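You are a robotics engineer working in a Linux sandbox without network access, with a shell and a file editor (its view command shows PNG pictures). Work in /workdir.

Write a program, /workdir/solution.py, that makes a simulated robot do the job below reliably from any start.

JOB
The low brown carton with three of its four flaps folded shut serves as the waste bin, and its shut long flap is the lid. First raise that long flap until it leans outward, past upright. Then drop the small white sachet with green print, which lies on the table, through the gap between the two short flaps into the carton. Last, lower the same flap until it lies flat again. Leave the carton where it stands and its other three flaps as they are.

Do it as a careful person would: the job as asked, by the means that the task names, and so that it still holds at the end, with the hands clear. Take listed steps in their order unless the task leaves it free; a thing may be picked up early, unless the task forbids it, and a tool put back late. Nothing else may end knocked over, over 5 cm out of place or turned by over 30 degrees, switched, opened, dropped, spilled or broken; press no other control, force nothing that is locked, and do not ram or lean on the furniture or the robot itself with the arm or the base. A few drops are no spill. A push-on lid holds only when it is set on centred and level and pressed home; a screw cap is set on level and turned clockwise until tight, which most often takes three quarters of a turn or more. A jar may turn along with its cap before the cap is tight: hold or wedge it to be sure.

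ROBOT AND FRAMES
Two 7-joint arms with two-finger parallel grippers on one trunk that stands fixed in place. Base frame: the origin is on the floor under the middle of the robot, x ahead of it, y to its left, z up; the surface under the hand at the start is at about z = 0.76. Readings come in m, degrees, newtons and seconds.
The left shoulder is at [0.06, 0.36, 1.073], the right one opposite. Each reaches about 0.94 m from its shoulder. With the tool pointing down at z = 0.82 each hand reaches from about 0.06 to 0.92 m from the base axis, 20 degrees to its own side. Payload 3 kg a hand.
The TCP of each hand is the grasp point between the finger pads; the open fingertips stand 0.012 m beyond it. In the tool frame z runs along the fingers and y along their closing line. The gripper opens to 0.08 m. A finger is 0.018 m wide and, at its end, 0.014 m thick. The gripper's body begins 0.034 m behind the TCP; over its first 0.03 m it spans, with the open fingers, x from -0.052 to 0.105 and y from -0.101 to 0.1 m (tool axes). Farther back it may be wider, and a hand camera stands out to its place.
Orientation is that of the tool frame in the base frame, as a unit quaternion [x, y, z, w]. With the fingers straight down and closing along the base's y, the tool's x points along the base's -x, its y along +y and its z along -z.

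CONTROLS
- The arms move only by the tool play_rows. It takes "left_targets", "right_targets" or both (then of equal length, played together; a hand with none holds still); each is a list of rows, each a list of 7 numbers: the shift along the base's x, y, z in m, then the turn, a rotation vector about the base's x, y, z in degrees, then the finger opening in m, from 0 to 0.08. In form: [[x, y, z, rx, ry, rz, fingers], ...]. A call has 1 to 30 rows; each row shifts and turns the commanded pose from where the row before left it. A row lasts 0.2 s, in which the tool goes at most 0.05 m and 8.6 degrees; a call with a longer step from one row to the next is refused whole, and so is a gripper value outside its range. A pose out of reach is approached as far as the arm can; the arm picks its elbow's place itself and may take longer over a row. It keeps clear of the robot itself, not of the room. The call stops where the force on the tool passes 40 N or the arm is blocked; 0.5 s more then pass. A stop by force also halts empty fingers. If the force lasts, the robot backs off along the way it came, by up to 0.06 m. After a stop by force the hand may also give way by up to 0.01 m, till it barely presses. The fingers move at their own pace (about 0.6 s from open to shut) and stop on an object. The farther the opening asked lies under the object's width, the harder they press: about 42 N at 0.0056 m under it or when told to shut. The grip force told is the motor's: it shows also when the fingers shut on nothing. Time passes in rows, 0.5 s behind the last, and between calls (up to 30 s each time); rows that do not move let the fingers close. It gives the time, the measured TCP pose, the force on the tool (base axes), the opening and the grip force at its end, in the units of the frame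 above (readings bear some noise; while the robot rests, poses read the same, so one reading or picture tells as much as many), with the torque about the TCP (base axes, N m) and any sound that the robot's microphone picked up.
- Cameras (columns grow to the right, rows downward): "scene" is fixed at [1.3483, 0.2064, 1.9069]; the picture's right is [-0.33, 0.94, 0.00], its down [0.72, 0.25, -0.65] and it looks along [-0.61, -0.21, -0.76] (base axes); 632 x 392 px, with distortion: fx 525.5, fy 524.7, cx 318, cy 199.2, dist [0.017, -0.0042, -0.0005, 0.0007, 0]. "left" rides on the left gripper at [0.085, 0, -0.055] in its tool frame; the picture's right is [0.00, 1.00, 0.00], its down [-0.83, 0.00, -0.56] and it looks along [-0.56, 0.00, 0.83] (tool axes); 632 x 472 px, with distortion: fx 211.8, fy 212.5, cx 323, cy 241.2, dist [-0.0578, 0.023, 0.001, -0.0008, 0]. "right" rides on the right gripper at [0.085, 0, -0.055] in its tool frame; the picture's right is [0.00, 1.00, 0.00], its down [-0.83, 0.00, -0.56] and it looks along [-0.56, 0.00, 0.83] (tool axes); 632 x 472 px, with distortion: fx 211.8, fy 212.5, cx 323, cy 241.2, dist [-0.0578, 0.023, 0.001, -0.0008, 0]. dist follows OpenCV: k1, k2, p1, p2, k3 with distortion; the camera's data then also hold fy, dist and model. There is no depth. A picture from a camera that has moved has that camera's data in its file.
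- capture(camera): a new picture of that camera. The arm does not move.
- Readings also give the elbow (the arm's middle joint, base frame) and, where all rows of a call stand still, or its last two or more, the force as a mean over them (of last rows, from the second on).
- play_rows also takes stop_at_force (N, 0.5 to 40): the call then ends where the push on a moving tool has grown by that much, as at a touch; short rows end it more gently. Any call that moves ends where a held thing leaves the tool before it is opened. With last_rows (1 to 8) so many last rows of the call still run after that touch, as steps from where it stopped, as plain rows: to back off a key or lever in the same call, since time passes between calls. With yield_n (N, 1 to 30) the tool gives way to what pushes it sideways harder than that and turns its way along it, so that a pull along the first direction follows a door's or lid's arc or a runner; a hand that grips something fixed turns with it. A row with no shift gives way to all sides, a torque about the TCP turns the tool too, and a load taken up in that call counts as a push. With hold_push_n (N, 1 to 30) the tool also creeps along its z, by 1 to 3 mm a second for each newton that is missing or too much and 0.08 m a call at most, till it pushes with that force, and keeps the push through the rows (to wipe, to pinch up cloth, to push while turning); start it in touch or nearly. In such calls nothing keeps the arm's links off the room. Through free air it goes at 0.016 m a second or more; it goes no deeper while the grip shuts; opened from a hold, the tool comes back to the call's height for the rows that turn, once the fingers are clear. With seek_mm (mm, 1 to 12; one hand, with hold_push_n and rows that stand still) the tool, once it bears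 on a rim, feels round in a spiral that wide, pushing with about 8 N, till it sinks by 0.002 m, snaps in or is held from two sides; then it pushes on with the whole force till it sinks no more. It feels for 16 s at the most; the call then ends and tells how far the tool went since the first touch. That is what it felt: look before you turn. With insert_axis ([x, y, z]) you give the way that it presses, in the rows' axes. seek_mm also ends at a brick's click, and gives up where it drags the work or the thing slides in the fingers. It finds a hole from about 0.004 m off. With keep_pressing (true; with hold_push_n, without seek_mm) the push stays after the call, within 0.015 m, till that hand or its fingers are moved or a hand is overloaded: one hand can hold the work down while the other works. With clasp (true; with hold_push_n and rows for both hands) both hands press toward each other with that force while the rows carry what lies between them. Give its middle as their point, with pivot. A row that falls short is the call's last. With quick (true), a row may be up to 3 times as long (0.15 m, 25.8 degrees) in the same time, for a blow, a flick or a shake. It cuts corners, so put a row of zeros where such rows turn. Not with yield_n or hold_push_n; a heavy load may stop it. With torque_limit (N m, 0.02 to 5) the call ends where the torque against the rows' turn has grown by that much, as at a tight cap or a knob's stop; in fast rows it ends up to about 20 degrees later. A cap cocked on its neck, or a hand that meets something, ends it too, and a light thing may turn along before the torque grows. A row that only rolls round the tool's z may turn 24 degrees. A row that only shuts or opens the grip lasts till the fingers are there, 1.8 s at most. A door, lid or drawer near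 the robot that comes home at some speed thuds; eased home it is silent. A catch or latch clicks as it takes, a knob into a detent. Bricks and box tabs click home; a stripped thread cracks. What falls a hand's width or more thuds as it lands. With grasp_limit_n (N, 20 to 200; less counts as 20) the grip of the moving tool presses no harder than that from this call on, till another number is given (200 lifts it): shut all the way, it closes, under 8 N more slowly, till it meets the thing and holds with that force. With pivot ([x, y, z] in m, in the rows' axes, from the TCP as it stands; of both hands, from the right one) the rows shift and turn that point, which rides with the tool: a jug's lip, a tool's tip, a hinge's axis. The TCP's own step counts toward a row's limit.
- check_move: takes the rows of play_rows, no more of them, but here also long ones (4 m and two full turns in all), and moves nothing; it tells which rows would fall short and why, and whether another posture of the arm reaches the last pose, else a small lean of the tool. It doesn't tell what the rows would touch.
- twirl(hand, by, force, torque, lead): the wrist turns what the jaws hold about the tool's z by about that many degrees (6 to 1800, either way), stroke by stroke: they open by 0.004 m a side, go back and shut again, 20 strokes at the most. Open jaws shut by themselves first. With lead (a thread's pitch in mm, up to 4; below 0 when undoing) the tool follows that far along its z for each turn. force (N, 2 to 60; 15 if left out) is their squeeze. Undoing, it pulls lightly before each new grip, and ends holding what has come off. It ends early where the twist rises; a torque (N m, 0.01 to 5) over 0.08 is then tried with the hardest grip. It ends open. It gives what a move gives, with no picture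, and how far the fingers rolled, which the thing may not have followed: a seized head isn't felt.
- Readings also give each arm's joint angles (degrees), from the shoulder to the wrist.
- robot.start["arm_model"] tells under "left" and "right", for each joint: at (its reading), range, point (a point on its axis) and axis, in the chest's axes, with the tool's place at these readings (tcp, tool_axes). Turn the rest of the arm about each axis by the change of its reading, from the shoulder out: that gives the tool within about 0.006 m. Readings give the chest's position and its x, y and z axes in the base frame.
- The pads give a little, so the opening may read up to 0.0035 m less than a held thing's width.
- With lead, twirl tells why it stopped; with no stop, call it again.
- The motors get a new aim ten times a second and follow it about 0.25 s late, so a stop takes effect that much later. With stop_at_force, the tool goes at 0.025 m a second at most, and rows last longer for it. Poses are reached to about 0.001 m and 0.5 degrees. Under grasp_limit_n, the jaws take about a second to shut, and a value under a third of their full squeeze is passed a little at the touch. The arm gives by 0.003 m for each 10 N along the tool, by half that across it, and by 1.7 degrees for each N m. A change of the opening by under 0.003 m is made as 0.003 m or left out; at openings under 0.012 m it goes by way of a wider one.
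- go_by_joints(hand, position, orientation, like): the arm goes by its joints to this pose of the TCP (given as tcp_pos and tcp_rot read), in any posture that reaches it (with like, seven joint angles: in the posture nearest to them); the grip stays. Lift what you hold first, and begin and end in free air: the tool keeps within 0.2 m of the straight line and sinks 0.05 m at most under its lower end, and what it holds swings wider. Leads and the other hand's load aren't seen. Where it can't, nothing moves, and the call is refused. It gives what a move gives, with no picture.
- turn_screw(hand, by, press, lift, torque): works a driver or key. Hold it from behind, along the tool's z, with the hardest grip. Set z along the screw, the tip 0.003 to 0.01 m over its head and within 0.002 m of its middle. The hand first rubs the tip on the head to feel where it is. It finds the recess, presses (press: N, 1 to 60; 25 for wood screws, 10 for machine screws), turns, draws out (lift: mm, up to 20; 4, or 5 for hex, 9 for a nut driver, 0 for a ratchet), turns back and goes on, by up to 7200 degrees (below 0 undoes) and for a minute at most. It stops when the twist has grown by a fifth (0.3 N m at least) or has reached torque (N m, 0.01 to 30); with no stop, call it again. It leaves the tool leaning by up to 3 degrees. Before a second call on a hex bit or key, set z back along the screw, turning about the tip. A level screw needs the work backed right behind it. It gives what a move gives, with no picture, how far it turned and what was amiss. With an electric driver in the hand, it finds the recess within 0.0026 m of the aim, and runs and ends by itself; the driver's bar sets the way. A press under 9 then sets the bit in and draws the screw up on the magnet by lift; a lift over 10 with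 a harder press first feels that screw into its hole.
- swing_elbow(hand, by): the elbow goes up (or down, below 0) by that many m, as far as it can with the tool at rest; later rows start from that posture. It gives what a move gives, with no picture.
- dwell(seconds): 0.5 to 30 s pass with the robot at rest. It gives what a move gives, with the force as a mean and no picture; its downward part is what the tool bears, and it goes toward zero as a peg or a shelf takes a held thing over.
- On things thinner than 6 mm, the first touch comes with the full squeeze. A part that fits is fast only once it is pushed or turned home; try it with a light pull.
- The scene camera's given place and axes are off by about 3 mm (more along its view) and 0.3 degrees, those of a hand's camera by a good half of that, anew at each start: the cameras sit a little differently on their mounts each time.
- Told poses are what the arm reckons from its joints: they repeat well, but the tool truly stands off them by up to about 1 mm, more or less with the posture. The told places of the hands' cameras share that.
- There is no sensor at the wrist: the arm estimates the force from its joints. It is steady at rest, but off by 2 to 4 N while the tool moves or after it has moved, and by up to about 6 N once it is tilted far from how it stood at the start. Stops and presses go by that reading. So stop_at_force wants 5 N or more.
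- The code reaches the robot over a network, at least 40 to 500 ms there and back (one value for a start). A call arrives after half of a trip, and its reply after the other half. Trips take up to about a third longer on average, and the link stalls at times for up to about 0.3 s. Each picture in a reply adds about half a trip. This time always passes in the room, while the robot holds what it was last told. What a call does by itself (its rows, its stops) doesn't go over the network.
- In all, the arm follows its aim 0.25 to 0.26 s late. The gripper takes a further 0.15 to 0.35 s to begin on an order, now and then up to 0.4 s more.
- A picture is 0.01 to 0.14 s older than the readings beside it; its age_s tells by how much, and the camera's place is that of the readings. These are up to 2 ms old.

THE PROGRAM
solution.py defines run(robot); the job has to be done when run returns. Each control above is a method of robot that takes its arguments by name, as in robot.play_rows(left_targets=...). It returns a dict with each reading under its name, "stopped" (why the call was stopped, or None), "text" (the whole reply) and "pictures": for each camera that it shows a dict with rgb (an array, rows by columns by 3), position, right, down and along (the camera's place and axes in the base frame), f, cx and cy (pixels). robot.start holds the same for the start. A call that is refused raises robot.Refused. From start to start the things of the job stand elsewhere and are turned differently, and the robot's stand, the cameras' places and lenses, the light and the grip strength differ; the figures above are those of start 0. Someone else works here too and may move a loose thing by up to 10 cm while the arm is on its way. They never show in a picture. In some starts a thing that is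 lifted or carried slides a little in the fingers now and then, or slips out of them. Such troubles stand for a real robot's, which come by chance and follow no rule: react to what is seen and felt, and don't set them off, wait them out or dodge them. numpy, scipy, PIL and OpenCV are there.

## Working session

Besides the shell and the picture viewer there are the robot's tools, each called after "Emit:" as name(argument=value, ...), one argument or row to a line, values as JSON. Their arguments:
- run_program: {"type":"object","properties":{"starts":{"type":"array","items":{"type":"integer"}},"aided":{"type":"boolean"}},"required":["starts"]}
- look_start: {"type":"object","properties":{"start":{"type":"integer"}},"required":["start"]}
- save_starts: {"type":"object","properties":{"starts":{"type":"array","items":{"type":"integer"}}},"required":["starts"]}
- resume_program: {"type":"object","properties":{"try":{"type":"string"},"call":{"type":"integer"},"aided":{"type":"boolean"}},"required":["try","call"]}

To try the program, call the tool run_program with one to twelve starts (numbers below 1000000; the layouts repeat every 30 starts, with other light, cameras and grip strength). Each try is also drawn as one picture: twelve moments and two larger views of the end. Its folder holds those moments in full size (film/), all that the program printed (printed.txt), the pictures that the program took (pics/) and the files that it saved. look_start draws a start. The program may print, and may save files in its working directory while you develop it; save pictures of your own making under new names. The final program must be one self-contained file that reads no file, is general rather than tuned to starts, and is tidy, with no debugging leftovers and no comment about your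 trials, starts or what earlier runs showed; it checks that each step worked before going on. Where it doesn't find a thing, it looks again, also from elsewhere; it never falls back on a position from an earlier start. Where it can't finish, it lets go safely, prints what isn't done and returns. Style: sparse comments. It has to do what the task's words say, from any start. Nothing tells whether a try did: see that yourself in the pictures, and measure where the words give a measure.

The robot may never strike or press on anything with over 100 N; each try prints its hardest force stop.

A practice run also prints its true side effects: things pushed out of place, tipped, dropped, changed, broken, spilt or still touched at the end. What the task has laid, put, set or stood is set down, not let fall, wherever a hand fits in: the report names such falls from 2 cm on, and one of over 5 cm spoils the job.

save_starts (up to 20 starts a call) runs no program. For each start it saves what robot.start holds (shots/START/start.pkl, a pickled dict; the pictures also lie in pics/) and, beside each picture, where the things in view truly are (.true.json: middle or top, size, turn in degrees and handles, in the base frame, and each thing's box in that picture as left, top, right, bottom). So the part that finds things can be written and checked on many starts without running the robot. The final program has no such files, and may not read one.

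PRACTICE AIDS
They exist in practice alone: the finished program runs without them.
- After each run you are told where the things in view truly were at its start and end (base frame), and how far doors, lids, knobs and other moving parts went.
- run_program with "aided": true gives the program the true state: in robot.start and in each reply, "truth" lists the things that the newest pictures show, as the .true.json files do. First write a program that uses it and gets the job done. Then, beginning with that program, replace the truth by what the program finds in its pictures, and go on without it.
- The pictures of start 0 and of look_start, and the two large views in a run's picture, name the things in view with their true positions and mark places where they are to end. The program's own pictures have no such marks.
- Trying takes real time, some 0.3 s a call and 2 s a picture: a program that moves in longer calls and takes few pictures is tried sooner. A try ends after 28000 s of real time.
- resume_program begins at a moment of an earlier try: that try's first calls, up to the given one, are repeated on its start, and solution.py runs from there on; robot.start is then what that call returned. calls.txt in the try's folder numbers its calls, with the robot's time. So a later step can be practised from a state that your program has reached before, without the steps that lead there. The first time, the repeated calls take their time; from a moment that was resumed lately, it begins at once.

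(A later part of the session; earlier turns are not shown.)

View /workdir/v/a.png

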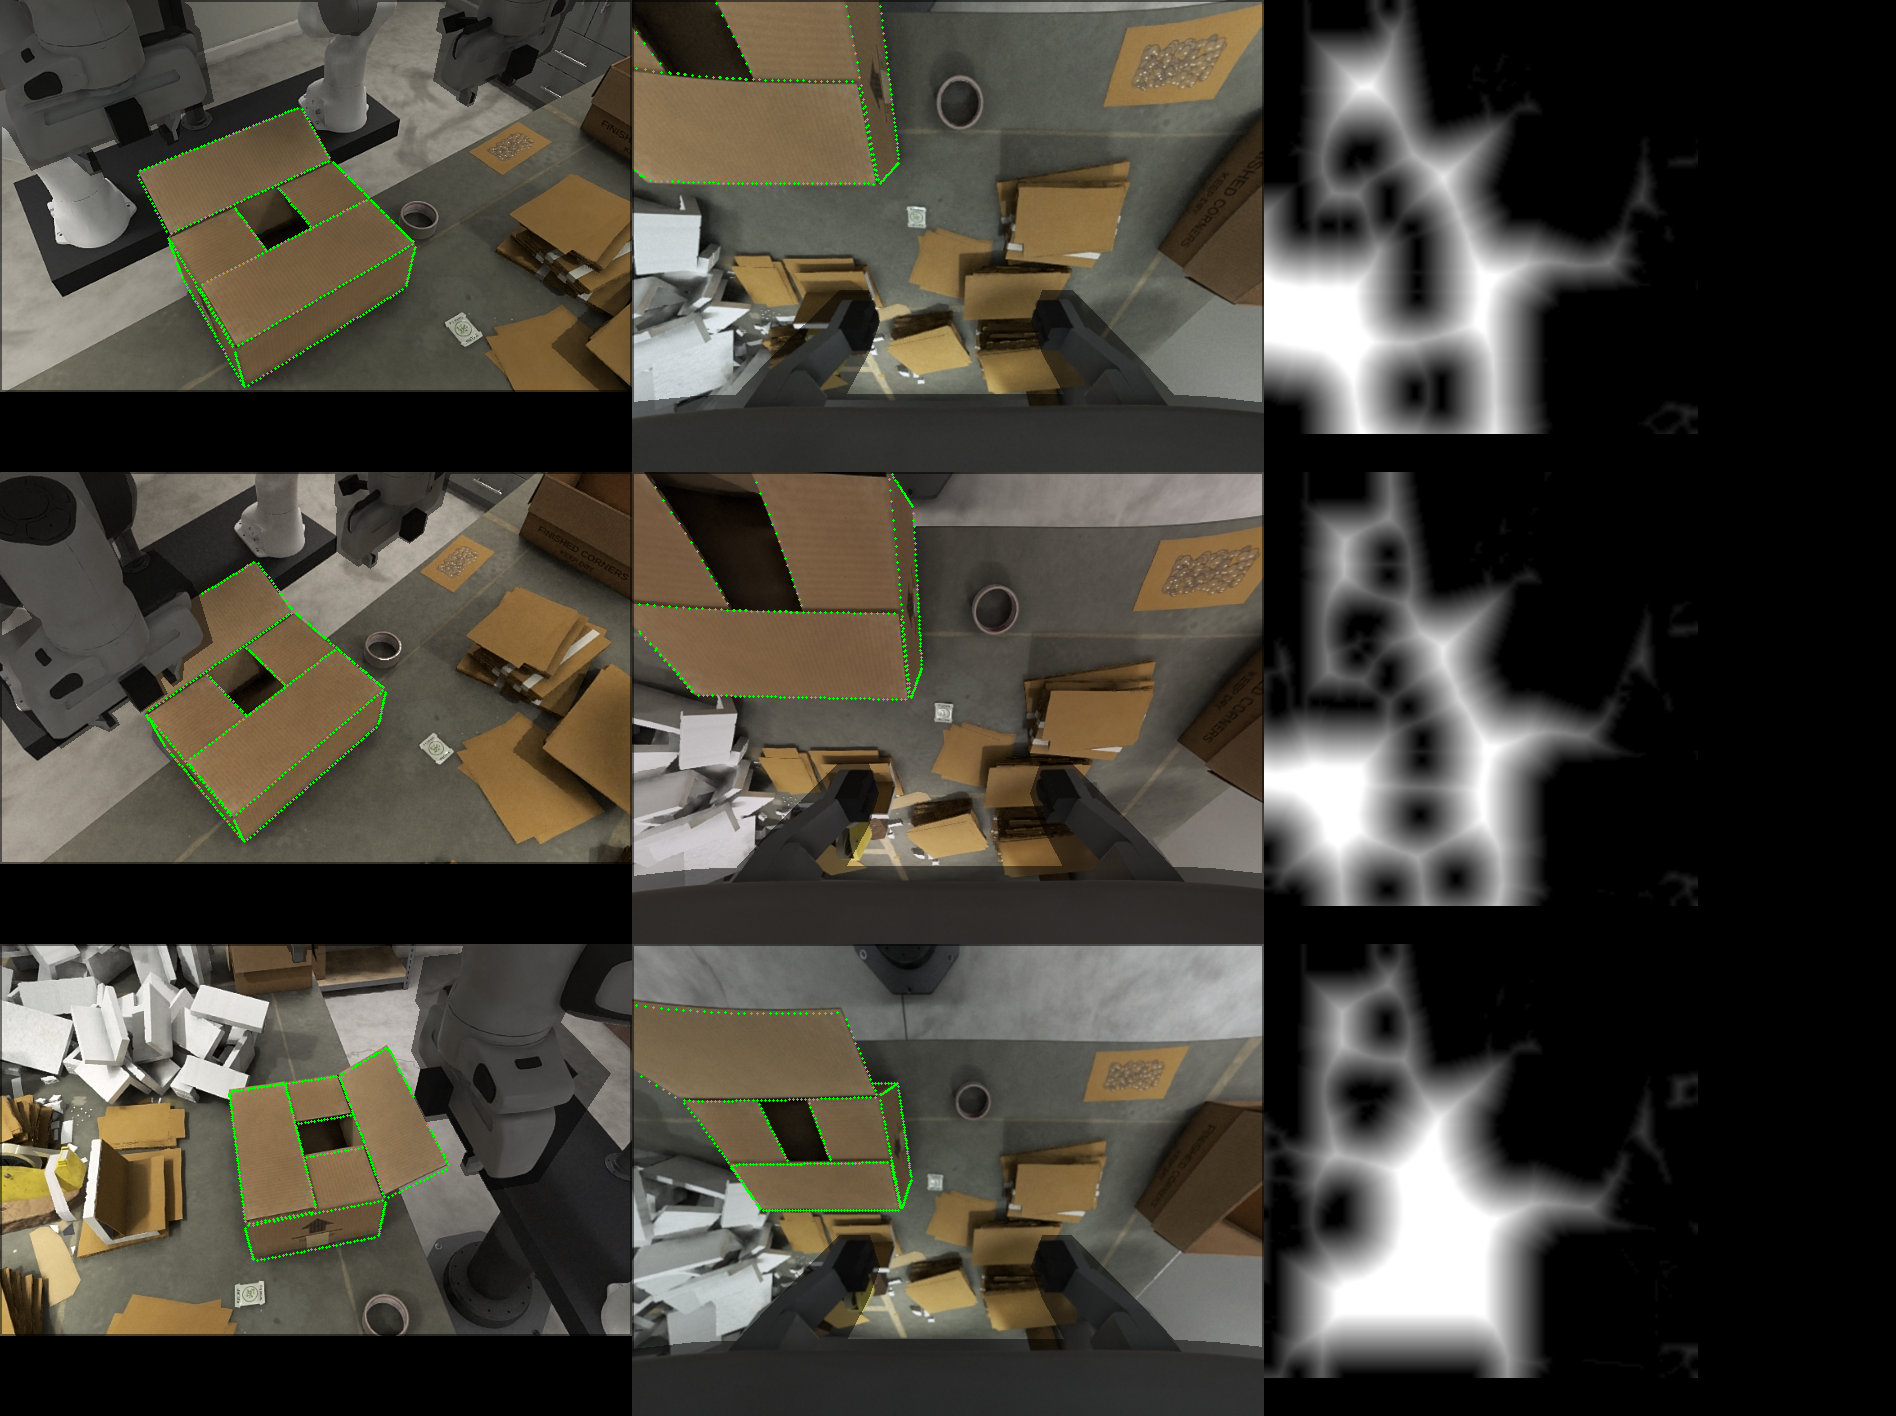

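```bash
cd /workdir/dev && ls && cat p0_head.py p1_vision.py
```

```text
e1.py
e2.py
ev.py
hm.py
lib0.py
p0_head.py
p1_vision.py
p2_sachet.py
p3_arm.py
t1.py
t2.py
t3.py
t4.py
t5.py
t6.py
tf.pkl
"""Raise the carton's lid flap, drop the sachet through the gap, lower the flap again."""
from dataclasses import dataclass, replace

import cv2
import numpy as np
from scipy.optimize import minimize
from scipy.spatial.transform import Rotation

TABLE = 0.76

# Carton frame: u runs toward the lid's hinge, v along it, z is the height above the floor.
HALF_U, HALF_V, HALF_GAP, HALF_FLAP = 0.139, 0.189, 0.05, 0.187
HINGE_U, HINGE_Z, FLAP, CARD = 0.137, 0.912, 0.137, 0.004
SHORT_TOP, LID_TOP = 0.909, 0.914
SHUT, RAISED, LOOSE_FLAP = -90.0, 30.0, 60.0  # degrees outward from upright

SACHET = np.array([0.059, 0.045])
SACHET_THICK = 0.005


class Trouble(Exception):
    """A step did not go as planned."""


def about_z(degrees):
    c, s = np.cos(np.radians(degrees)), np.sin(np.radians(degrees))
    return np.array([[c, -s, 0], [s, c, 0], [0, 0, 1]])


def unit(v):
    return v / np.maximum(np.linalg.norm(v, axis=-1, keepdims=True), 1e-9)


def wrap(degrees, middle=0.0):
    return (degrees - middle + 180) % 360 - 180 + middle


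def lattice(*axes):
    return np.stack(np.meshgrid(*axes, indexing="ij"), -1).reshape(-1, len(axes))


def on_flap(angle, r, v=0.0, out=0.0, side=1):
    """Point of a long flap, r from its hinge and `out` off its middle plane to the outside."""
    c, s = np.cos(np.radians(angle)), np.sin(np.radians(angle))
    parts = side * (HINGE_U + r * s + out * c), v, HINGE_Z + r * c - out * s
    return np.stack(np.broadcast_arrays(*parts), -1)


@dataclass(frozen=True)
class Carton:
    x: float
    y: float
    yaw: float
    lid: float = SHUT

    def world(self, points):
        return np.asarray(points, float) @ about_z(self.yaw).T + [self.x, self.y, 0]

    def local(self, points):
        return (np.asarray(points, float) - [self.x, self.y, 0]) @ about_z(self.yaw)

    def covers(self, point, margin=0.0):
        u, v, _ = self.local(point)
        return abs(u) < HALF_U + margin and abs(v) < HALF_V + margin

    def shows_through_gap(self, point, eye):
        p, eye = self.local(point), self.local(eye)
        u, v, _ = p + (eye - p) * (SHORT_TOP - p[2]) / (eye[2] - p[2])
        return abs(v) < HALF_GAP and -HINGE_U < u < (HINGE_U if self.lid > -45 else 0)

    def boxes(self):
        """Body and long flaps as (middle, axes, half sizes) in the carton's frame."""
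        found = [(np.array([0, 0, (TABLE + SHORT_TOP) / 2]), np.eye(3),
                  np.array([HALF_U, HALF_V, (SHORT_TOP - TABLE) / 2]))]
        for angle, side in ((self.lid, 1), (LOOSE_FLAP, -1)):
            along = on_flap(angle, 1.0, side=side) - on_flap(angle, 0.0, side=side)
            axes = np.array([along, [0, 1, 0], np.cross(along, [0, 1, 0])])
            found.append((on_flap(angle, FLAP / 2, side=side), axes,
                          np.array([FLAP / 2, HALF_V, CARD / 2])))
        return found

    def distance(self, points):
        p, nearest = self.local(points), np.inf
        for middle, axes, half in self.boxes():
            d = np.abs((p - middle) @ axes.T) - half
            d = np.linalg.norm(np.maximum(d, 0), axis=-1) + np.minimum(d.max(-1), 0)
            nearest = np.minimum(nearest, d)
        return nearest

    def hides(self, points, eye):
        p, eye = self.local(points), self.local(eye)
        start = p + 0.008 * unit(eye - p)
        hidden = np.zeros(len(p), bool)
        for middle, axes, half in self.boxes():
            a, ray = (start - middle) @ axes.T, (eye - start) @ axes.T + 1e-12
            t0, t1 = (-half + 0.001 - a) / ray, (half - 0.001 - a) / ray
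            near, far = np.minimum(t0, t1).max(-1), np.maximum(t0, t1).min(-1)
            hidden |= (near < far) & (far > 0) & (near < 1)
        return hidden


def neutral_warmth(picture):
    """Red-to-blue ratio (log) of grey things, which is the camera's colour cast."""
    log = np.log(cv2.GaussianBlur(np.asarray(picture["rgb"], np.float32), (0, 0), 1.2) + 10)
    return np.percentile(log[..., 0] - log[..., 2], 12)


class View:
    """A picture with its camera; `blind` lists point sets whose outlines hide the room."""

    def __init__(self, picture, neutral, blind=()):
        self.picture = picture
        self.eye = np.asarray(picture["position"], float)
        self.axes = np.array([picture[k] for k in ("right", "down", "along")], float)
        self.log = np.log(cv2.GaussianBlur(np.asarray(picture["rgb"], np.float32), (0, 0), 0.7) + 10)
        self.warmth = cv2.GaussianBlur(self.log[..., 0] - self.log[..., 2], (0, 0), 1.0) - np.float32(neutral)
        self.brown = np.clip((self.warmth - 0.2) / 0.15, 0, 1)
        self.free = np.zeros_like(self.warmth)
        self.free[2:-2, 2:-2] = 1
        for points in blind:
            pixels, ahead = self.project(points, limit=12)
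            if ahead.sum() > 2:
                cv2.fillConvexPoly(self.free, cv2.convexHull(pixels[ahead].astype(np.int32)), 0)
        self.slopes = {}

    def project(self, points, limit=4):
        p = self.picture
        x, y, z = np.moveaxis((np.asarray(points) - self.eye) @ self.axes.T, -1, 0)
        x, y = x / np.maximum(z, 1e-4), y / np.maximum(z, 1e-4)
        ahead = (z > 0.005) & (x * x + y * y < limit)
        x, y = np.where(ahead, x, 0), np.where(ahead, y, 0)
        k1, k2, p1, p2, k3 = p.get("dist", np.zeros(5))
        r = np.minimum(x * x + y * y, 4)
        radial = 1 + r * (k1 + r * (k2 + r * k3))
        col = p["cx"] + p["f"] * (x * radial + 2 * p1 * x * y + p2 * (r + 2 * x * x))
        row = p["cy"] + p.get("fy", p["f"]) * (y * radial + p1 * (r + 2 * y * y) + 2 * p2 * x * y)
        return np.where(ahead[..., None], np.stack([col, row], -1), -9).astype(np.float32), ahead

    def read(self, image, pixels):
        grid = pixels if pixels.ndim == 3 else pixels[None]
        values = cv2.remap(image, grid, None, cv2.INTER_LINEAR)
        return values if pixels.ndim == 3 else values[0]

    def sees(self, points):
        return self.read(self.free, self.project(points)[0]) > 0.99

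    def edge_strength(self, points, tangents, blur):
        """Colour contrast, 0 to 1, across short pieces of line."""
        if blur not in self.slopes:
            soft = cv2.GaussianBlur(self.log, (0, 0), blur)
            gain = np.hypot(blur, 1.0) * 2.5 / 8
            self.slopes[blur] = [cv2.Sobel(soft, -1, *d, scale=gain) for d in ((1, 0), (0, 1))]
        pixels = self.project(points)[0]
        way = unit(self.project(points + 0.001 * tangents)[0] - pixels)
        gx, gy = (self.read(g, pixels) for g in self.slopes[blur])
        across = np.linalg.norm(gx * way[:, 1:] - gy * way[:, :1], axis=1)
        along = np.linalg.norm(gx * way[:, :1] + gy * way[:, 1:], axis=1)
        step = np.maximum(across - 1.5 * along, 0)
        return step / (step + 0.3)


def plane_grid(middle, half, cell, z):
    """Level square of points; rows follow y and columns x."""
    ticks = np.arange(-round(half / cell), round(half / cell) + 1) * cell
    x, y = np.meshgrid(middle[0] + ticks, middle[1] + ticks)
    return np.stack([x, y, np.full_like(x, z)], -1)


def box_mean(image, cell, yaw, u0, u1, v0, v1):
    """For each cell, the image's mean over a rectangle given relative to it and turned by yaw."""
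    half = np.hypot(max(abs(u0), abs(u1)), max(abs(v0), abs(v1))) + cell
    u, v, _ = np.moveaxis(plane_grid((0, 0), half, cell, 0) @ about_z(yaw), -1, 0)
    inside = np.minimum(np.minimum(u - u0, u1 - u), np.minimum(v - v0, v1 - v))
    kernel = np.clip(inside / cell + 0.5, 0, 1).astype(np.float32)
    return cv2.filter2D(image.astype(np.float32), -1, kernel / kernel.sum(), borderType=cv2.BORDER_REPLICATE)


def peaks(score, apart, count):
    score, found = score.copy(), []
    for _ in range(count):
        row, col = np.unravel_index(np.argmax(score), score.shape)
        found.append((row, col))
        score[max(row - apart, 0):row + apart + 1, max(col - apart, 0):col + apart + 1] = -np.inf
    return found


def sample_lines(lines, spacing=0.008):
    points, tangents = [], []
    for a, b in np.asarray(lines, float):
        count = max(int(np.linalg.norm(b - a) / spacing), 4)
        points.append(np.linspace(a, b, count + 2)[1:-1])
        tangents.append(np.tile(unit(b - a), (count, 1)))
    return np.concatenate(points), np.concatenate(tangents)


def flap_lines(angle, side):
    corners = on_flap(angle, np.array([0, FLAP, FLAP, 0]), np.array([-1, -1, 1, 1]) * HALF_FLAP, side=side)
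    return list(zip(corners[:-1], corners[1:]))


def gap_lines(lid):
    end = HINGE_U - FLAP if lid < -45 else HINGE_U
    lines = [((-HINGE_U, v, SHORT_TOP), (end, v, SHORT_TOP)) for v in (-HALF_GAP, HALF_GAP)]
    if lid < -80:
        lines.append((on_flap(lid, FLAP, -HALF_GAP), on_flap(lid, FLAP, HALF_GAP)))
    return lines


def carton_lines(lid):
    lines = flap_lines(LOOSE_FLAP, -1) + flap_lines(lid, 1) + 3 * gap_lines(lid)
    for s in (-1, 1):
        lines.append(((-HALF_U, s * HALF_V, SHORT_TOP), (HALF_U, s * HALF_V, SHORT_TOP)))
        lines.append(((-HALF_U, s * HALF_V, TABLE), (HALF_U, s * HALF_V, TABLE)))
        lines.append(((s * HALF_U, -HALF_V, TABLE), (s * HALF_U, HALF_V, TABLE)))
        lines.append(((s * HINGE_U, -HALF_V, HINGE_Z), (s * HINGE_U, HALF_V, HINGE_Z)))
        lines += [((s * HALF_U, v, TABLE), (s * HALF_U, v, SHORT_TOP)) for v in (-HALF_V, HALF_V)]
    return lines


def edge_fit(views, carton, lines):
    """Function that tells how well the lines visible at `carton` match edges at a nearby pose."""
    points, tangents = sample_lines(lines)
    world = carton.world(points)
    shown = []
    for view in views:
        seen = view.sees(world) & ~carton.hides(world, view.eye)
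        if seen.any():
            shown.append((view, seen, (0.3 + np.linalg.norm(world[seen] - view.eye, axis=1)) ** -2))
    total = sum(weight.sum() for _, _, weight in shown) + 2

    def score(pose, blur):
        p, t = pose.world(points), tangents @ about_z(pose.yaw).T
        return sum(weight @ view.edge_strength(p[seen], t[seen], blur) for view, seen, weight in shown) / total
    return score


def refine_carton(views, carton, blurs=(4.0, 2.0, 0.7)):
    for blur in blurs:
        score = edge_fit(views, carton, carton_lines(carton.lid))

        def shifted(d, base=carton):
            return replace(base, x=base.x + d[0], y=base.y + d[1], yaw=base.yaw + 300 * d[2])
        simplex = np.vstack([np.zeros(3), np.eye(3)]) * 0.0025 * blur
        best = minimize(lambda d: -score(shifted(d), blur), np.zeros(3), method="Nelder-Mead",
                        options={"initial_simplex": simplex, "xatol": 2e-4, "fatol": 1e-3})
        carton = shifted(best.x)
    return carton, -best.fun


def carton_guesses(views, lid, count=6):
    """Places where a brown top with a darker gap and a brown open flap beside it would fit."""
    cell = 0.01

    def layer(z):
        grid = plane_grid((0.55, 0.0), 0.9, cell, z)
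        brown = light = seen = 0
        for view in views:
            pixels = view.project(grid)[0]
            free = view.read(view.free, pixels)
            seen = seen + free
            brown = brown + free * view.read(view.brown, pixels)
            light = light + free * (view.read(view.log[..., 0], pixels) - np.median(view.log[..., 0]))
        return grid, (brown + 0.05) / (seen + 0.1), light / (seen + 0.1)

    grid, brown, light = layer(HINGE_Z)
    flap_u, _, flap_z = on_flap(LOOSE_FLAP, 0.7 * FLAP, side=-1)
    flap = layer(flap_z)[1]
    end = HALF_U if lid < -45 else 0.04
    yaws, scores = np.arange(-180, 180, 6), []
    for yaw in yaws:
        def mean(image, *box):
            return box_mean(image, cell, yaw, *box)
        top = mean(brown, -HALF_U, HALF_U, -HALF_V, HALF_V)
        wing = mean(flap, flap_u - 0.03, flap_u + 0.03, -HALF_V, HALF_V)
        around = (mean(brown, -HALF_U, HALF_U, HALF_V, HALF_V + 0.04)
                  + mean(brown, -HALF_U, HALF_U, -HALF_V - 0.04, -HALF_V)
                  + mean(brown, HALF_U, HALF_U + 0.04, -HALF_V, HALF_V)
                  + mean(flap, flap_u - 0.09, flap_u - 0.05, -HALF_V, HALF_V)) / 4
        beside = np.minimum(mean(light, -HINGE_U, end, HALF_GAP, 0.12), mean(light, -HINGE_U, end, -0.12, -HALF_GAP))
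        dark = beside - mean(light, -HINGE_U, 0, -HALF_GAP, HALF_GAP)
        scores.append(2 * top + wing - around + top * np.clip(dark, -0.3, 1.0))
    scores = np.array(scores)
    return [(Carton(*grid[row, col, :2], yaws[scores[:, row, col].argmax()], lid), scores[:, row, col].max())
            for row, col in peaks(scores.max(0), 2, count)]


def lid_angle(views, carton):
    """Angle at which the lid's outline and brown face match the pictures best."""
    angles, scores = np.arange(SHUT, LOOSE_FLAP + 1, 1.5), []
    r, v = lattice(np.linspace(0.04, FLAP - 0.015, 4), np.linspace(-0.17, 0.17, 9)).T
    for angle in angles:
        trial = replace(carton, lid=angle)
        face = trial.world(on_flap(angle, r, v))
        brown = [view.read(view.brown, view.project(face)[0])[view.sees(face)] for view in views]
        brown = np.concatenate([[1.0], *brown]).mean()
        scores.append(edge_fit(views, trial, flap_lines(angle, 1))(trial, 2.0) + 0.3 * brown)
    return angles[np.argmax(scores)]


def find_carton(views, lid):
    """The best matching carton, or None."""
    guesses = carton_guesses(views, lid)
    fits = []
    for guess, colour in guesses:
        if colour > guesses[0][1] - 0.6:
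            carton, edges = refine_carton(views, guess)
            fits.append((edges + 0.3 * colour, colour, edges, carton))
    _, colour, edges, carton = max(fits, key=lambda fit: fit[0])
    return carton if colour > 2.0 and edges > 0.38 else None


def track_carton(views, carton):
    """The carton's pose corrected by close pictures, or None if it no longer matches them."""
    moved, edges = refine_carton(views, carton, blurs=(3.0, 1.5, 0.7))
    if edges < 0.36 or np.hypot(moved.x - carton.x, moved.y - carton.y) > 0.015:
        return None
    return moved
```

```bash
cd /workdir/dev && cat p2_sachet.py p3_arm.py
```

```text
@dataclass(frozen=True)
class Sachet:
    at: np.ndarray  # under its middle, on what it lies on
    yaw: float  # of its long side
    score: float
    inside: bool = False


def pale_patches(view, middle, half, floor, cell):
    """Pale rectangles of the sachet's size with green print that lie at height `floor`, with their warmth."""
    grid = plane_grid(middle, half, cell, floor + SACHET_THICK)
    pixels = view.project(grid)[0]
    free = view.read(view.free, pixels) > 0.99
    if not free.any():
        return
    red, green, blue = np.moveaxis(view.read(view.log, pixels), -1, 0)
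    pale, tint = np.where(free, blue, np.median(blue[free])), green - (red + blue) / 2
    warmth = view.read(view.warmth, pixels)
    a, b, m = SACHET[0] / 2, SACHET[1] / 2 - 0.001, cell / 2
    rims = [((a - 0.01, a - m, m - b, b - m), (a + m, a + 0.01, -b, b)),
            ((m - a, 0.01 - a, m - b, b - m), (-a - 0.01, -a - m, -b, b)),
            ((m - a, a - m, b - 0.008, b - m), (-a, a, b + m, b + 0.01)),
            ((m - a, a - m, m - b, 0.008 - b), (-a, a, -b - 0.01, -b - m))]
    yaws, scores = np.arange(0, 180, 2500 * cell), []
    for yaw in yaws:
        steps = np.array([box_mean(pale, cell, yaw, *i) - box_mean(pale, cell, yaw, *o) for i, o in rims])
        whole = box_mean(free, cell, yaw, -a, a, -b, b) > 0.9
        scores.append(np.where(whole, (steps.min(0) + steps.mean(0)) / 2, -1))
    scores = np.array(scores)
    for row, col in peaks(scores.max(0), round(0.03 / cell), 12):
        contrast, yaw = scores[:, row, col].max(), yaws[scores[:, row, col].argmax()]
        if contrast < 0.2:
            return
        u, v, _ = np.abs(np.moveaxis((grid - grid[row, col]) @ about_z(yaw), -1, 0))
        paper, core = (u < a - 0.004) & (v < b - 0.004), np.hypot(u, v) < 0.011
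        around = (u < a + 0.01) & (v < b + 0.01) & ((u > a + 0.002) | (v > b + 0.003))
        filled = np.percentile(pale[paper], 10) - np.percentile(pale[around], 80)
        if tint[core].mean() - np.percentile(tint[paper], 20) > 0.012:
            yield Sachet(np.array([*grid[row, col, :2], floor]), yaw, contrast + filled), warmth[paper].mean()


def spot_sachet(view, carton, middle, half, cell):
    """The sachet on the table, on top of the carton or seen inside it; None if it doesn't show."""
    found = []
    for sachet, warmth in pale_patches(view, middle, half, TABLE, cell):
        if carton.covers(sachet.at):
            if carton.shows_through_gap(sachet.at, view.eye):
                found.append(replace(sachet, inside=True))
        elif warmth < 0.25 and not carton.hides(sachet.at[None] + [0, 0, SACHET_THICK], view.eye)[0]:
            found.append(sachet)
    if np.hypot(middle[0] - carton.x, middle[1] - carton.y) < half + HALF_V:
        for sachet, warmth in pale_patches(view, (carton.x, carton.y), 0.26, SHORT_TOP, max(cell, 0.002)):
            if warmth < 0.25 and carton.covers(sachet.at, 0.005) and not carton.shows_through_gap(sachet.at, view.eye):
                found.append(sachet)
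    return max((s for s in found if s.score > 0.42), key=lambda s: s.score, default=None)


class Clutter:
    """Where the table round the sachet is not bare."""

    def __init__(self, views, carton, middle, half=0.45, cell=0.005):
        grid = plane_grid(middle, half, cell, TABLE)
        near = np.linalg.norm(grid[..., :2] - middle[:2], axis=-1)
        seen = bare = np.zeros(near.shape, bool)
        for view in views:
            pixels = view.project(grid)[0]
            shown = view.sees(grid) & ~carton.hides(grid.reshape(-1, 3), view.eye).reshape(near.shape)
            light, warmth = view.read(view.log[..., 1], pixels), view.read(view.warmth, pixels)
            table = shown & (warmth < 0.2) & (near < 0.25)
            if table.sum() > 200:
                light, warmth = light - np.median(light[table]), warmth - np.median(warmth[table])
                seen, bare = seen | shown, bare | (shown & (np.abs(warmth) < 0.07) & (np.abs(light + 0.15) < 0.4))
        taken = (seen & ~bare & (near > 0.05)).astype(np.uint8)
        taken = cv2.morphologyEx(taken, cv2.MORPH_OPEN, np.ones((2, 2), np.uint8))
        self.room = cv2.distanceTransform(1 - taken, cv2.DIST_L2, 5) * cell
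        self.corner, self.cell = grid[0, 0, :2], cell

    def distance(self, points):
        index = np.clip(np.round((points[..., :2] - self.corner) / self.cell).astype(int), 0, len(self.room) - 1)
        return self.room[index[..., 1], index[..., 0]]


# A pose is [x, y, z, lean about x, lean about y, yaw]: the downward tool is yawed, then leant.
DOWN = np.diag([-1.0, 1.0, -1.0])
OPEN, TIP = 0.08, 0.012
STRETCH_LIMIT = 0.714  # shoulder to wrist
HAND_BOXES = [((-0.024, 0.024), (-0.103, 0.103), (-0.126, -0.034)),
              ((-0.052, -0.024), (-0.018, 0.018), (-0.079, -0.043)),
              ((-0.035, 0.035), (-0.095, 0.095), (-0.155, -0.108)),
              ((0.03, 0.08), (-0.005, 0.005), (-0.095, -0.065)),
              ((0.075, 0.112), (-0.015, 0.015), (-0.082, -0.046))]


def box_points(box, spacing=0.013):
    points = lattice(*(np.linspace(lo, hi, int(np.ceil((hi - lo) / spacing)) + 1) for lo, hi in box))
    return points[(np.isclose(points, np.min(box, 1)) | np.isclose(points, np.max(box, 1))).any(1)]


HAND_POINTS = np.vstack([box_points(box) for box in HAND_BOXES]
                        + [[0.045, 0, -0.105] @ about_z(a) for a in range(0, 360, 15)])


def finger_points(opening, side):
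    sections = ((TIP, 0, 0.014), (-0.005, 0, 0.016), (-0.02, 0.006, 0.024), (-0.034, 0.006, 0.027))
    return np.vstack([lattice([-0.01, 0.01], side * (opening / 2 + np.array([inner, outer])), [z])
                      for z, inner, outer in sections])


def tool_axes(poses):
    poses = np.asarray(poses, float)
    lean = Rotation.from_rotvec(poses[..., [3, 4, 5]] * [1, 1, 0], degrees=True)
    turn = Rotation.from_rotvec(poses[..., [3, 4, 5]] * [0, 0, 1], degrees=True)
    return (lean * turn).as_matrix() @ DOWN


def make_pose(at, yaw, tilt=0.0, toward=0.0, point=(0, 0, 0)):
    """Pose that puts a point of the tool at `at`, the fingers pointing `tilt` degrees toward a heading."""
    pose = np.array([*at, *(about_z(toward) @ [0, -tilt, 0])[:2], yaw], float)
    pose[:3] -= tool_axes(pose) @ point
    return pose


def shifted(pose, by):
    return pose + np.array([*by, 0, 0, 0])


def backed(pose, distance):
    return shifted(pose, -distance * tool_axes(pose)[:, 2])


def in_base(poses, points):
    poses = np.asarray(poses, float)
    return poses[..., None, :3] + points @ np.swapaxes(tool_axes(poses), -1, -2)


def densify(poses, step, turn=8.0):
    path = [poses[0]]
    for a, b in zip(poses[:-1], poses[1:]):
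        angle = np.linalg.norm(b[3:5] - a[3:5]) + abs(b[5] - a[5])
        count = max(int(np.ceil(max(np.linalg.norm(b[:3] - a[:3]) / step, angle / turn))), 1)
        path.extend(np.linspace(a, b, count + 1)[1:])


class Arm:
    def __init__(self, robot, name):
        self.robot, self.name, self.side = robot, name, 1 if name == "left" else -1
        model = robot.start["arm_model"][name]
        joints = np.array(model["point"])
        self.shoulder = joints[0] + robot.start["chest position"]
        self.upper, self.fore = np.linalg.norm(joints[3] - joints[0]), np.linalg.norm(joints[4] - joints[3])
        hand = (np.array(model["tcp"]) - joints[4]) @ np.transpose(model["tool_axes"])
        self.offset, self.length = np.hypot(hand[0], hand[1]), hand[2]
        self.roll_range = model["range"][6]
        self.rest = make_pose([0.42, self.side * 0.42, 1.22], -self.side * 90)
        self.aim = OPEN
        self.note(robot.start)

    def note(self, reply):
        axes = Rotation.from_quat(reply[f"{self.name}_tcp_rot"])
        z = axes.as_matrix()[:, 2]
        lean = unit(np.array([z[1], -z[0], 0])) * np.arctan2(np.hypot(z[0], z[1]), -z[2])
        level = (Rotation.from_rotvec(-lean) * axes).as_matrix() @ DOWN
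        yaw = np.degrees(np.arctan2(level[1, 0], level[0, 0]))
        self.pose = self.unwound(np.array([*reply[f"{self.name}_tcp_pos"], *np.degrees(lean[:2]), yaw]))
        self.opening = reply[f"{self.name}_opening"]

    def heading(self, poses):
        return np.degrees(np.arctan2(poses[..., 1] - self.shoulder[1], poses[..., 0] - self.shoulder[0]))

    def unwound(self, poses):
        """The same poses with their yaw in the range of the last joint."""
        poses = np.array(poses, float)
        poses[..., 5] = wrap(poses[..., 5], self.heading(poses) + self.side * np.mean(self.roll_range))
        return poses

    def posture(self, poses):
        """Elbow, wrist and the wrist's way to the tool axis, with the elbow up."""
        z = tool_axes(poses)[..., 2]
        back = poses[:, :3] - self.length * z
        aim = back - self.shoulder
        for _ in range(4):
            out = unit(aim - z * np.sum(aim * z, -1, keepdims=True))
            wrist = back - self.offset * out
            line = unit(wrist - self.shoulder)
            span = np.minimum(np.linalg.norm(wrist - self.shoulder, axis=-1, keepdims=True), self.upper + self.fore)
            along = (span ** 2 + self.upper ** 2 - self.fore ** 2) / (2 * span)
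            up = unit([0, 0, 1] - line * line[:, 2:])
            elbow = self.shoulder + along * line + np.sqrt(np.maximum(self.upper ** 2 - along ** 2, 0)) * up
            forward = unit(wrist - elbow)
            root = elbow + 0.0825 * unit(up - forward * np.sum(up * forward, -1, keepdims=True))
            aim = back - root
        return elbow, root, wrist, out

    def stretch(self, poses):
        """Shoulder-to-wrist distance of each pose; infinite where the last joint would be at its stop."""
        _, _, wrist, out = self.posture(poses)
        local = np.einsum("ni,nij->nj", out, tool_axes(poses))
        roll = self.side * wrap(-np.degrees(np.arctan2(local[:, 1], -local[:, 0])), poses[:, 5] - self.heading(poses))
        inside = (roll > self.roll_range[0] + 12) & (roll < self.roll_range[1] - 12)
        return np.where(inside, np.linalg.norm(wrist - self.shoulder, axis=-1), np.inf)

    def links(self, poses):
        """Middles and radii of balls that stand for wrist and forearm."""
        _, root, wrist, out = self.posture(poses)
        z = tool_axes(poses)[..., 2]
        inward, rear = self.side * np.cross(z, out), root - wrist
        balls = [(poses[:, :3] - d * z, 0.046) for d in (0.14, 0.17, 0.21, 0.25)]
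        balls += [(wrist + 0.045 * out, 0.048)]
        balls += [(wrist + k * rear + d * inward, radius) for k, d, radius in (
            (0, 0, 0.053), (0, 0.04, 0.055), (0, 0.075, 0.055), (0.15, 0.09, 0.04), (0.3, 0.08, 0.04),
            (0.45, 0.05, 0.05), (0.6, 0, 0.06), (0.8, 0, 0.06), (1, 0, 0.06))]
        return np.stack([middle for middle, _ in balls], 1), np.array([radius for _, radius in balls])

    def link_clearance(self, poses, carton):
        middles, radii = self.links(poses)
        return (carton.distance(middles) - radii).min(-1)

    def body_clearance(self, poses, carton):
        return np.minimum(self.link_clearance(poses, carton), carton.distance(in_base(poses, HAND_POINTS)).min(-1))

    def finger_clearance(self, poses, carton, opening=OPEN):
        points = np.vstack([finger_points(opening, -1), finger_points(opening, 1)])
        return carton.distance(in_base(poses, points)).min(-1)

    def clearance(self, poses, carton):
        return np.minimum(self.body_clearance(poses, carton), self.finger_clearance(poses, carton, self.opening))

    def outlines(self, camera):
        """Point sets round the parts of this arm that may stand in a camera's view."""
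        parts = [finger_points(self.opening, side) * [1.15, 1, 1] for side in (-1, 1)]
        if camera == self.name:
            return [in_base(self.pose, p) for p in parts + [box_points(HAND_BOXES[0])]]
        parts = [in_base(self.pose, p) for p in parts + [lattice(*box) for box in HAND_BOXES]]
        middles, radii = self.links(self.pose[None])
        ball = unit(lattice(*[[-1, 0, 1]] * 3))
        balls = [m + r * ball for m, r in zip(middles[0], radii)]
        balls += [self.posture(self.pose[None])[0][0] + 0.07 * ball, self.shoulder + 0.07 * ball]
        return parts + [np.vstack(pair) for pair in zip(balls[:-1], balls[1:])]

    def play(self, poses, step=0.04, **options):
        """Follows the poses; returns why the robot stopped, or None."""
        path = densify([self.pose, *poses], step)
        axes = Rotation.from_matrix(tool_axes(path))
        rows = np.column_stack([np.diff(path[:, :3], axis=0), (axes[1:] * axes[:-1].inv()).as_rotvec(degrees=True),
                                np.full(len(path) - 1, self.aim)])
        for first in range(0, len(rows), 30):
            reply = self.robot.play_rows(**{f"{self.name}_targets": rows[first:first + 30].tolist()}, **options)
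            self.note(reply)
            if reply["stopped"]:
                return reply["stopped"]
        return None

    def move(self, poses, step=0.04, **options):
        stopped = self.play(poses, step, **options)
        if stopped:
            raise Trouble(stopped)
        if np.linalg.norm(self.pose[:3] - poses[-1][:3]) > 0.006:
            raise Trouble(f"the {self.name} hand fell short")

    def jaws(self, opening):
        self.aim = opening
        self.note(self.robot.play_rows(**{f"{self.name}_targets": [[0, 0, 0, 0, 0, 0, opening]]}, grasp_limit_n=20))

    def holds(self):
        return self.aim < OPEN and self.opening > 0.002

    def route(self, goal, carton):
        """Shortest of some ways to the goal that stay in reach, clear of the carton and above the clutter."""
        ends = np.array([self.pose, goal])
        needed = min(0.035, self.clearance(ends, carton).min() - 0.003)
        lowest = min(TABLE + 0.14, ends[:, 2].min() - 0.003)
        longest = max(0.705, *(np.minimum(self.stretch(ends), 0.72) + 0.002))
        ways = [[goal]]
        for height, inward in lattice([0.92, 0.98, 1.04, 1.1, 1.16, 1.24], [0, 0.04, 0.1, 0.2]):
            vias = []
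            for end in ends:
                via = shifted(end, inward * unit((self.shoulder - end[:3]) * [1, 1, 0]))
                via[2] = max(via[2], height)
                vias.append(via)
            ways += [[vias[0], goal], [vias[1], goal], [*vias, goal]]
        ways.sort(key=lambda way: np.linalg.norm(np.diff([self.pose, *way], axis=0)[:, :3], axis=1).sum())
        for way in ways:
            path = densify([self.pose, *way], 0.015)
            low = path[path[:, 2] < TABLE + 0.14, None, :2]
            if ((np.linalg.norm(low - ends[:, :2], axis=-1).min(-1, initial=1) < 0.08).all()
                    and path[:, 2].min() > lowest and self.stretch(path[1:]).max() < longest
                    and self.clearance(path, carton).min() > needed):
                return way
        raise Trouble(f"no clear way for the {self.name} hand")

    def travel(self, goal, carton):
        goal = self.unwound(goal)
        way = self.route(goal, carton)
        for pose in way[:-1]:
            self.move([pose])
        self.move([goal])
```

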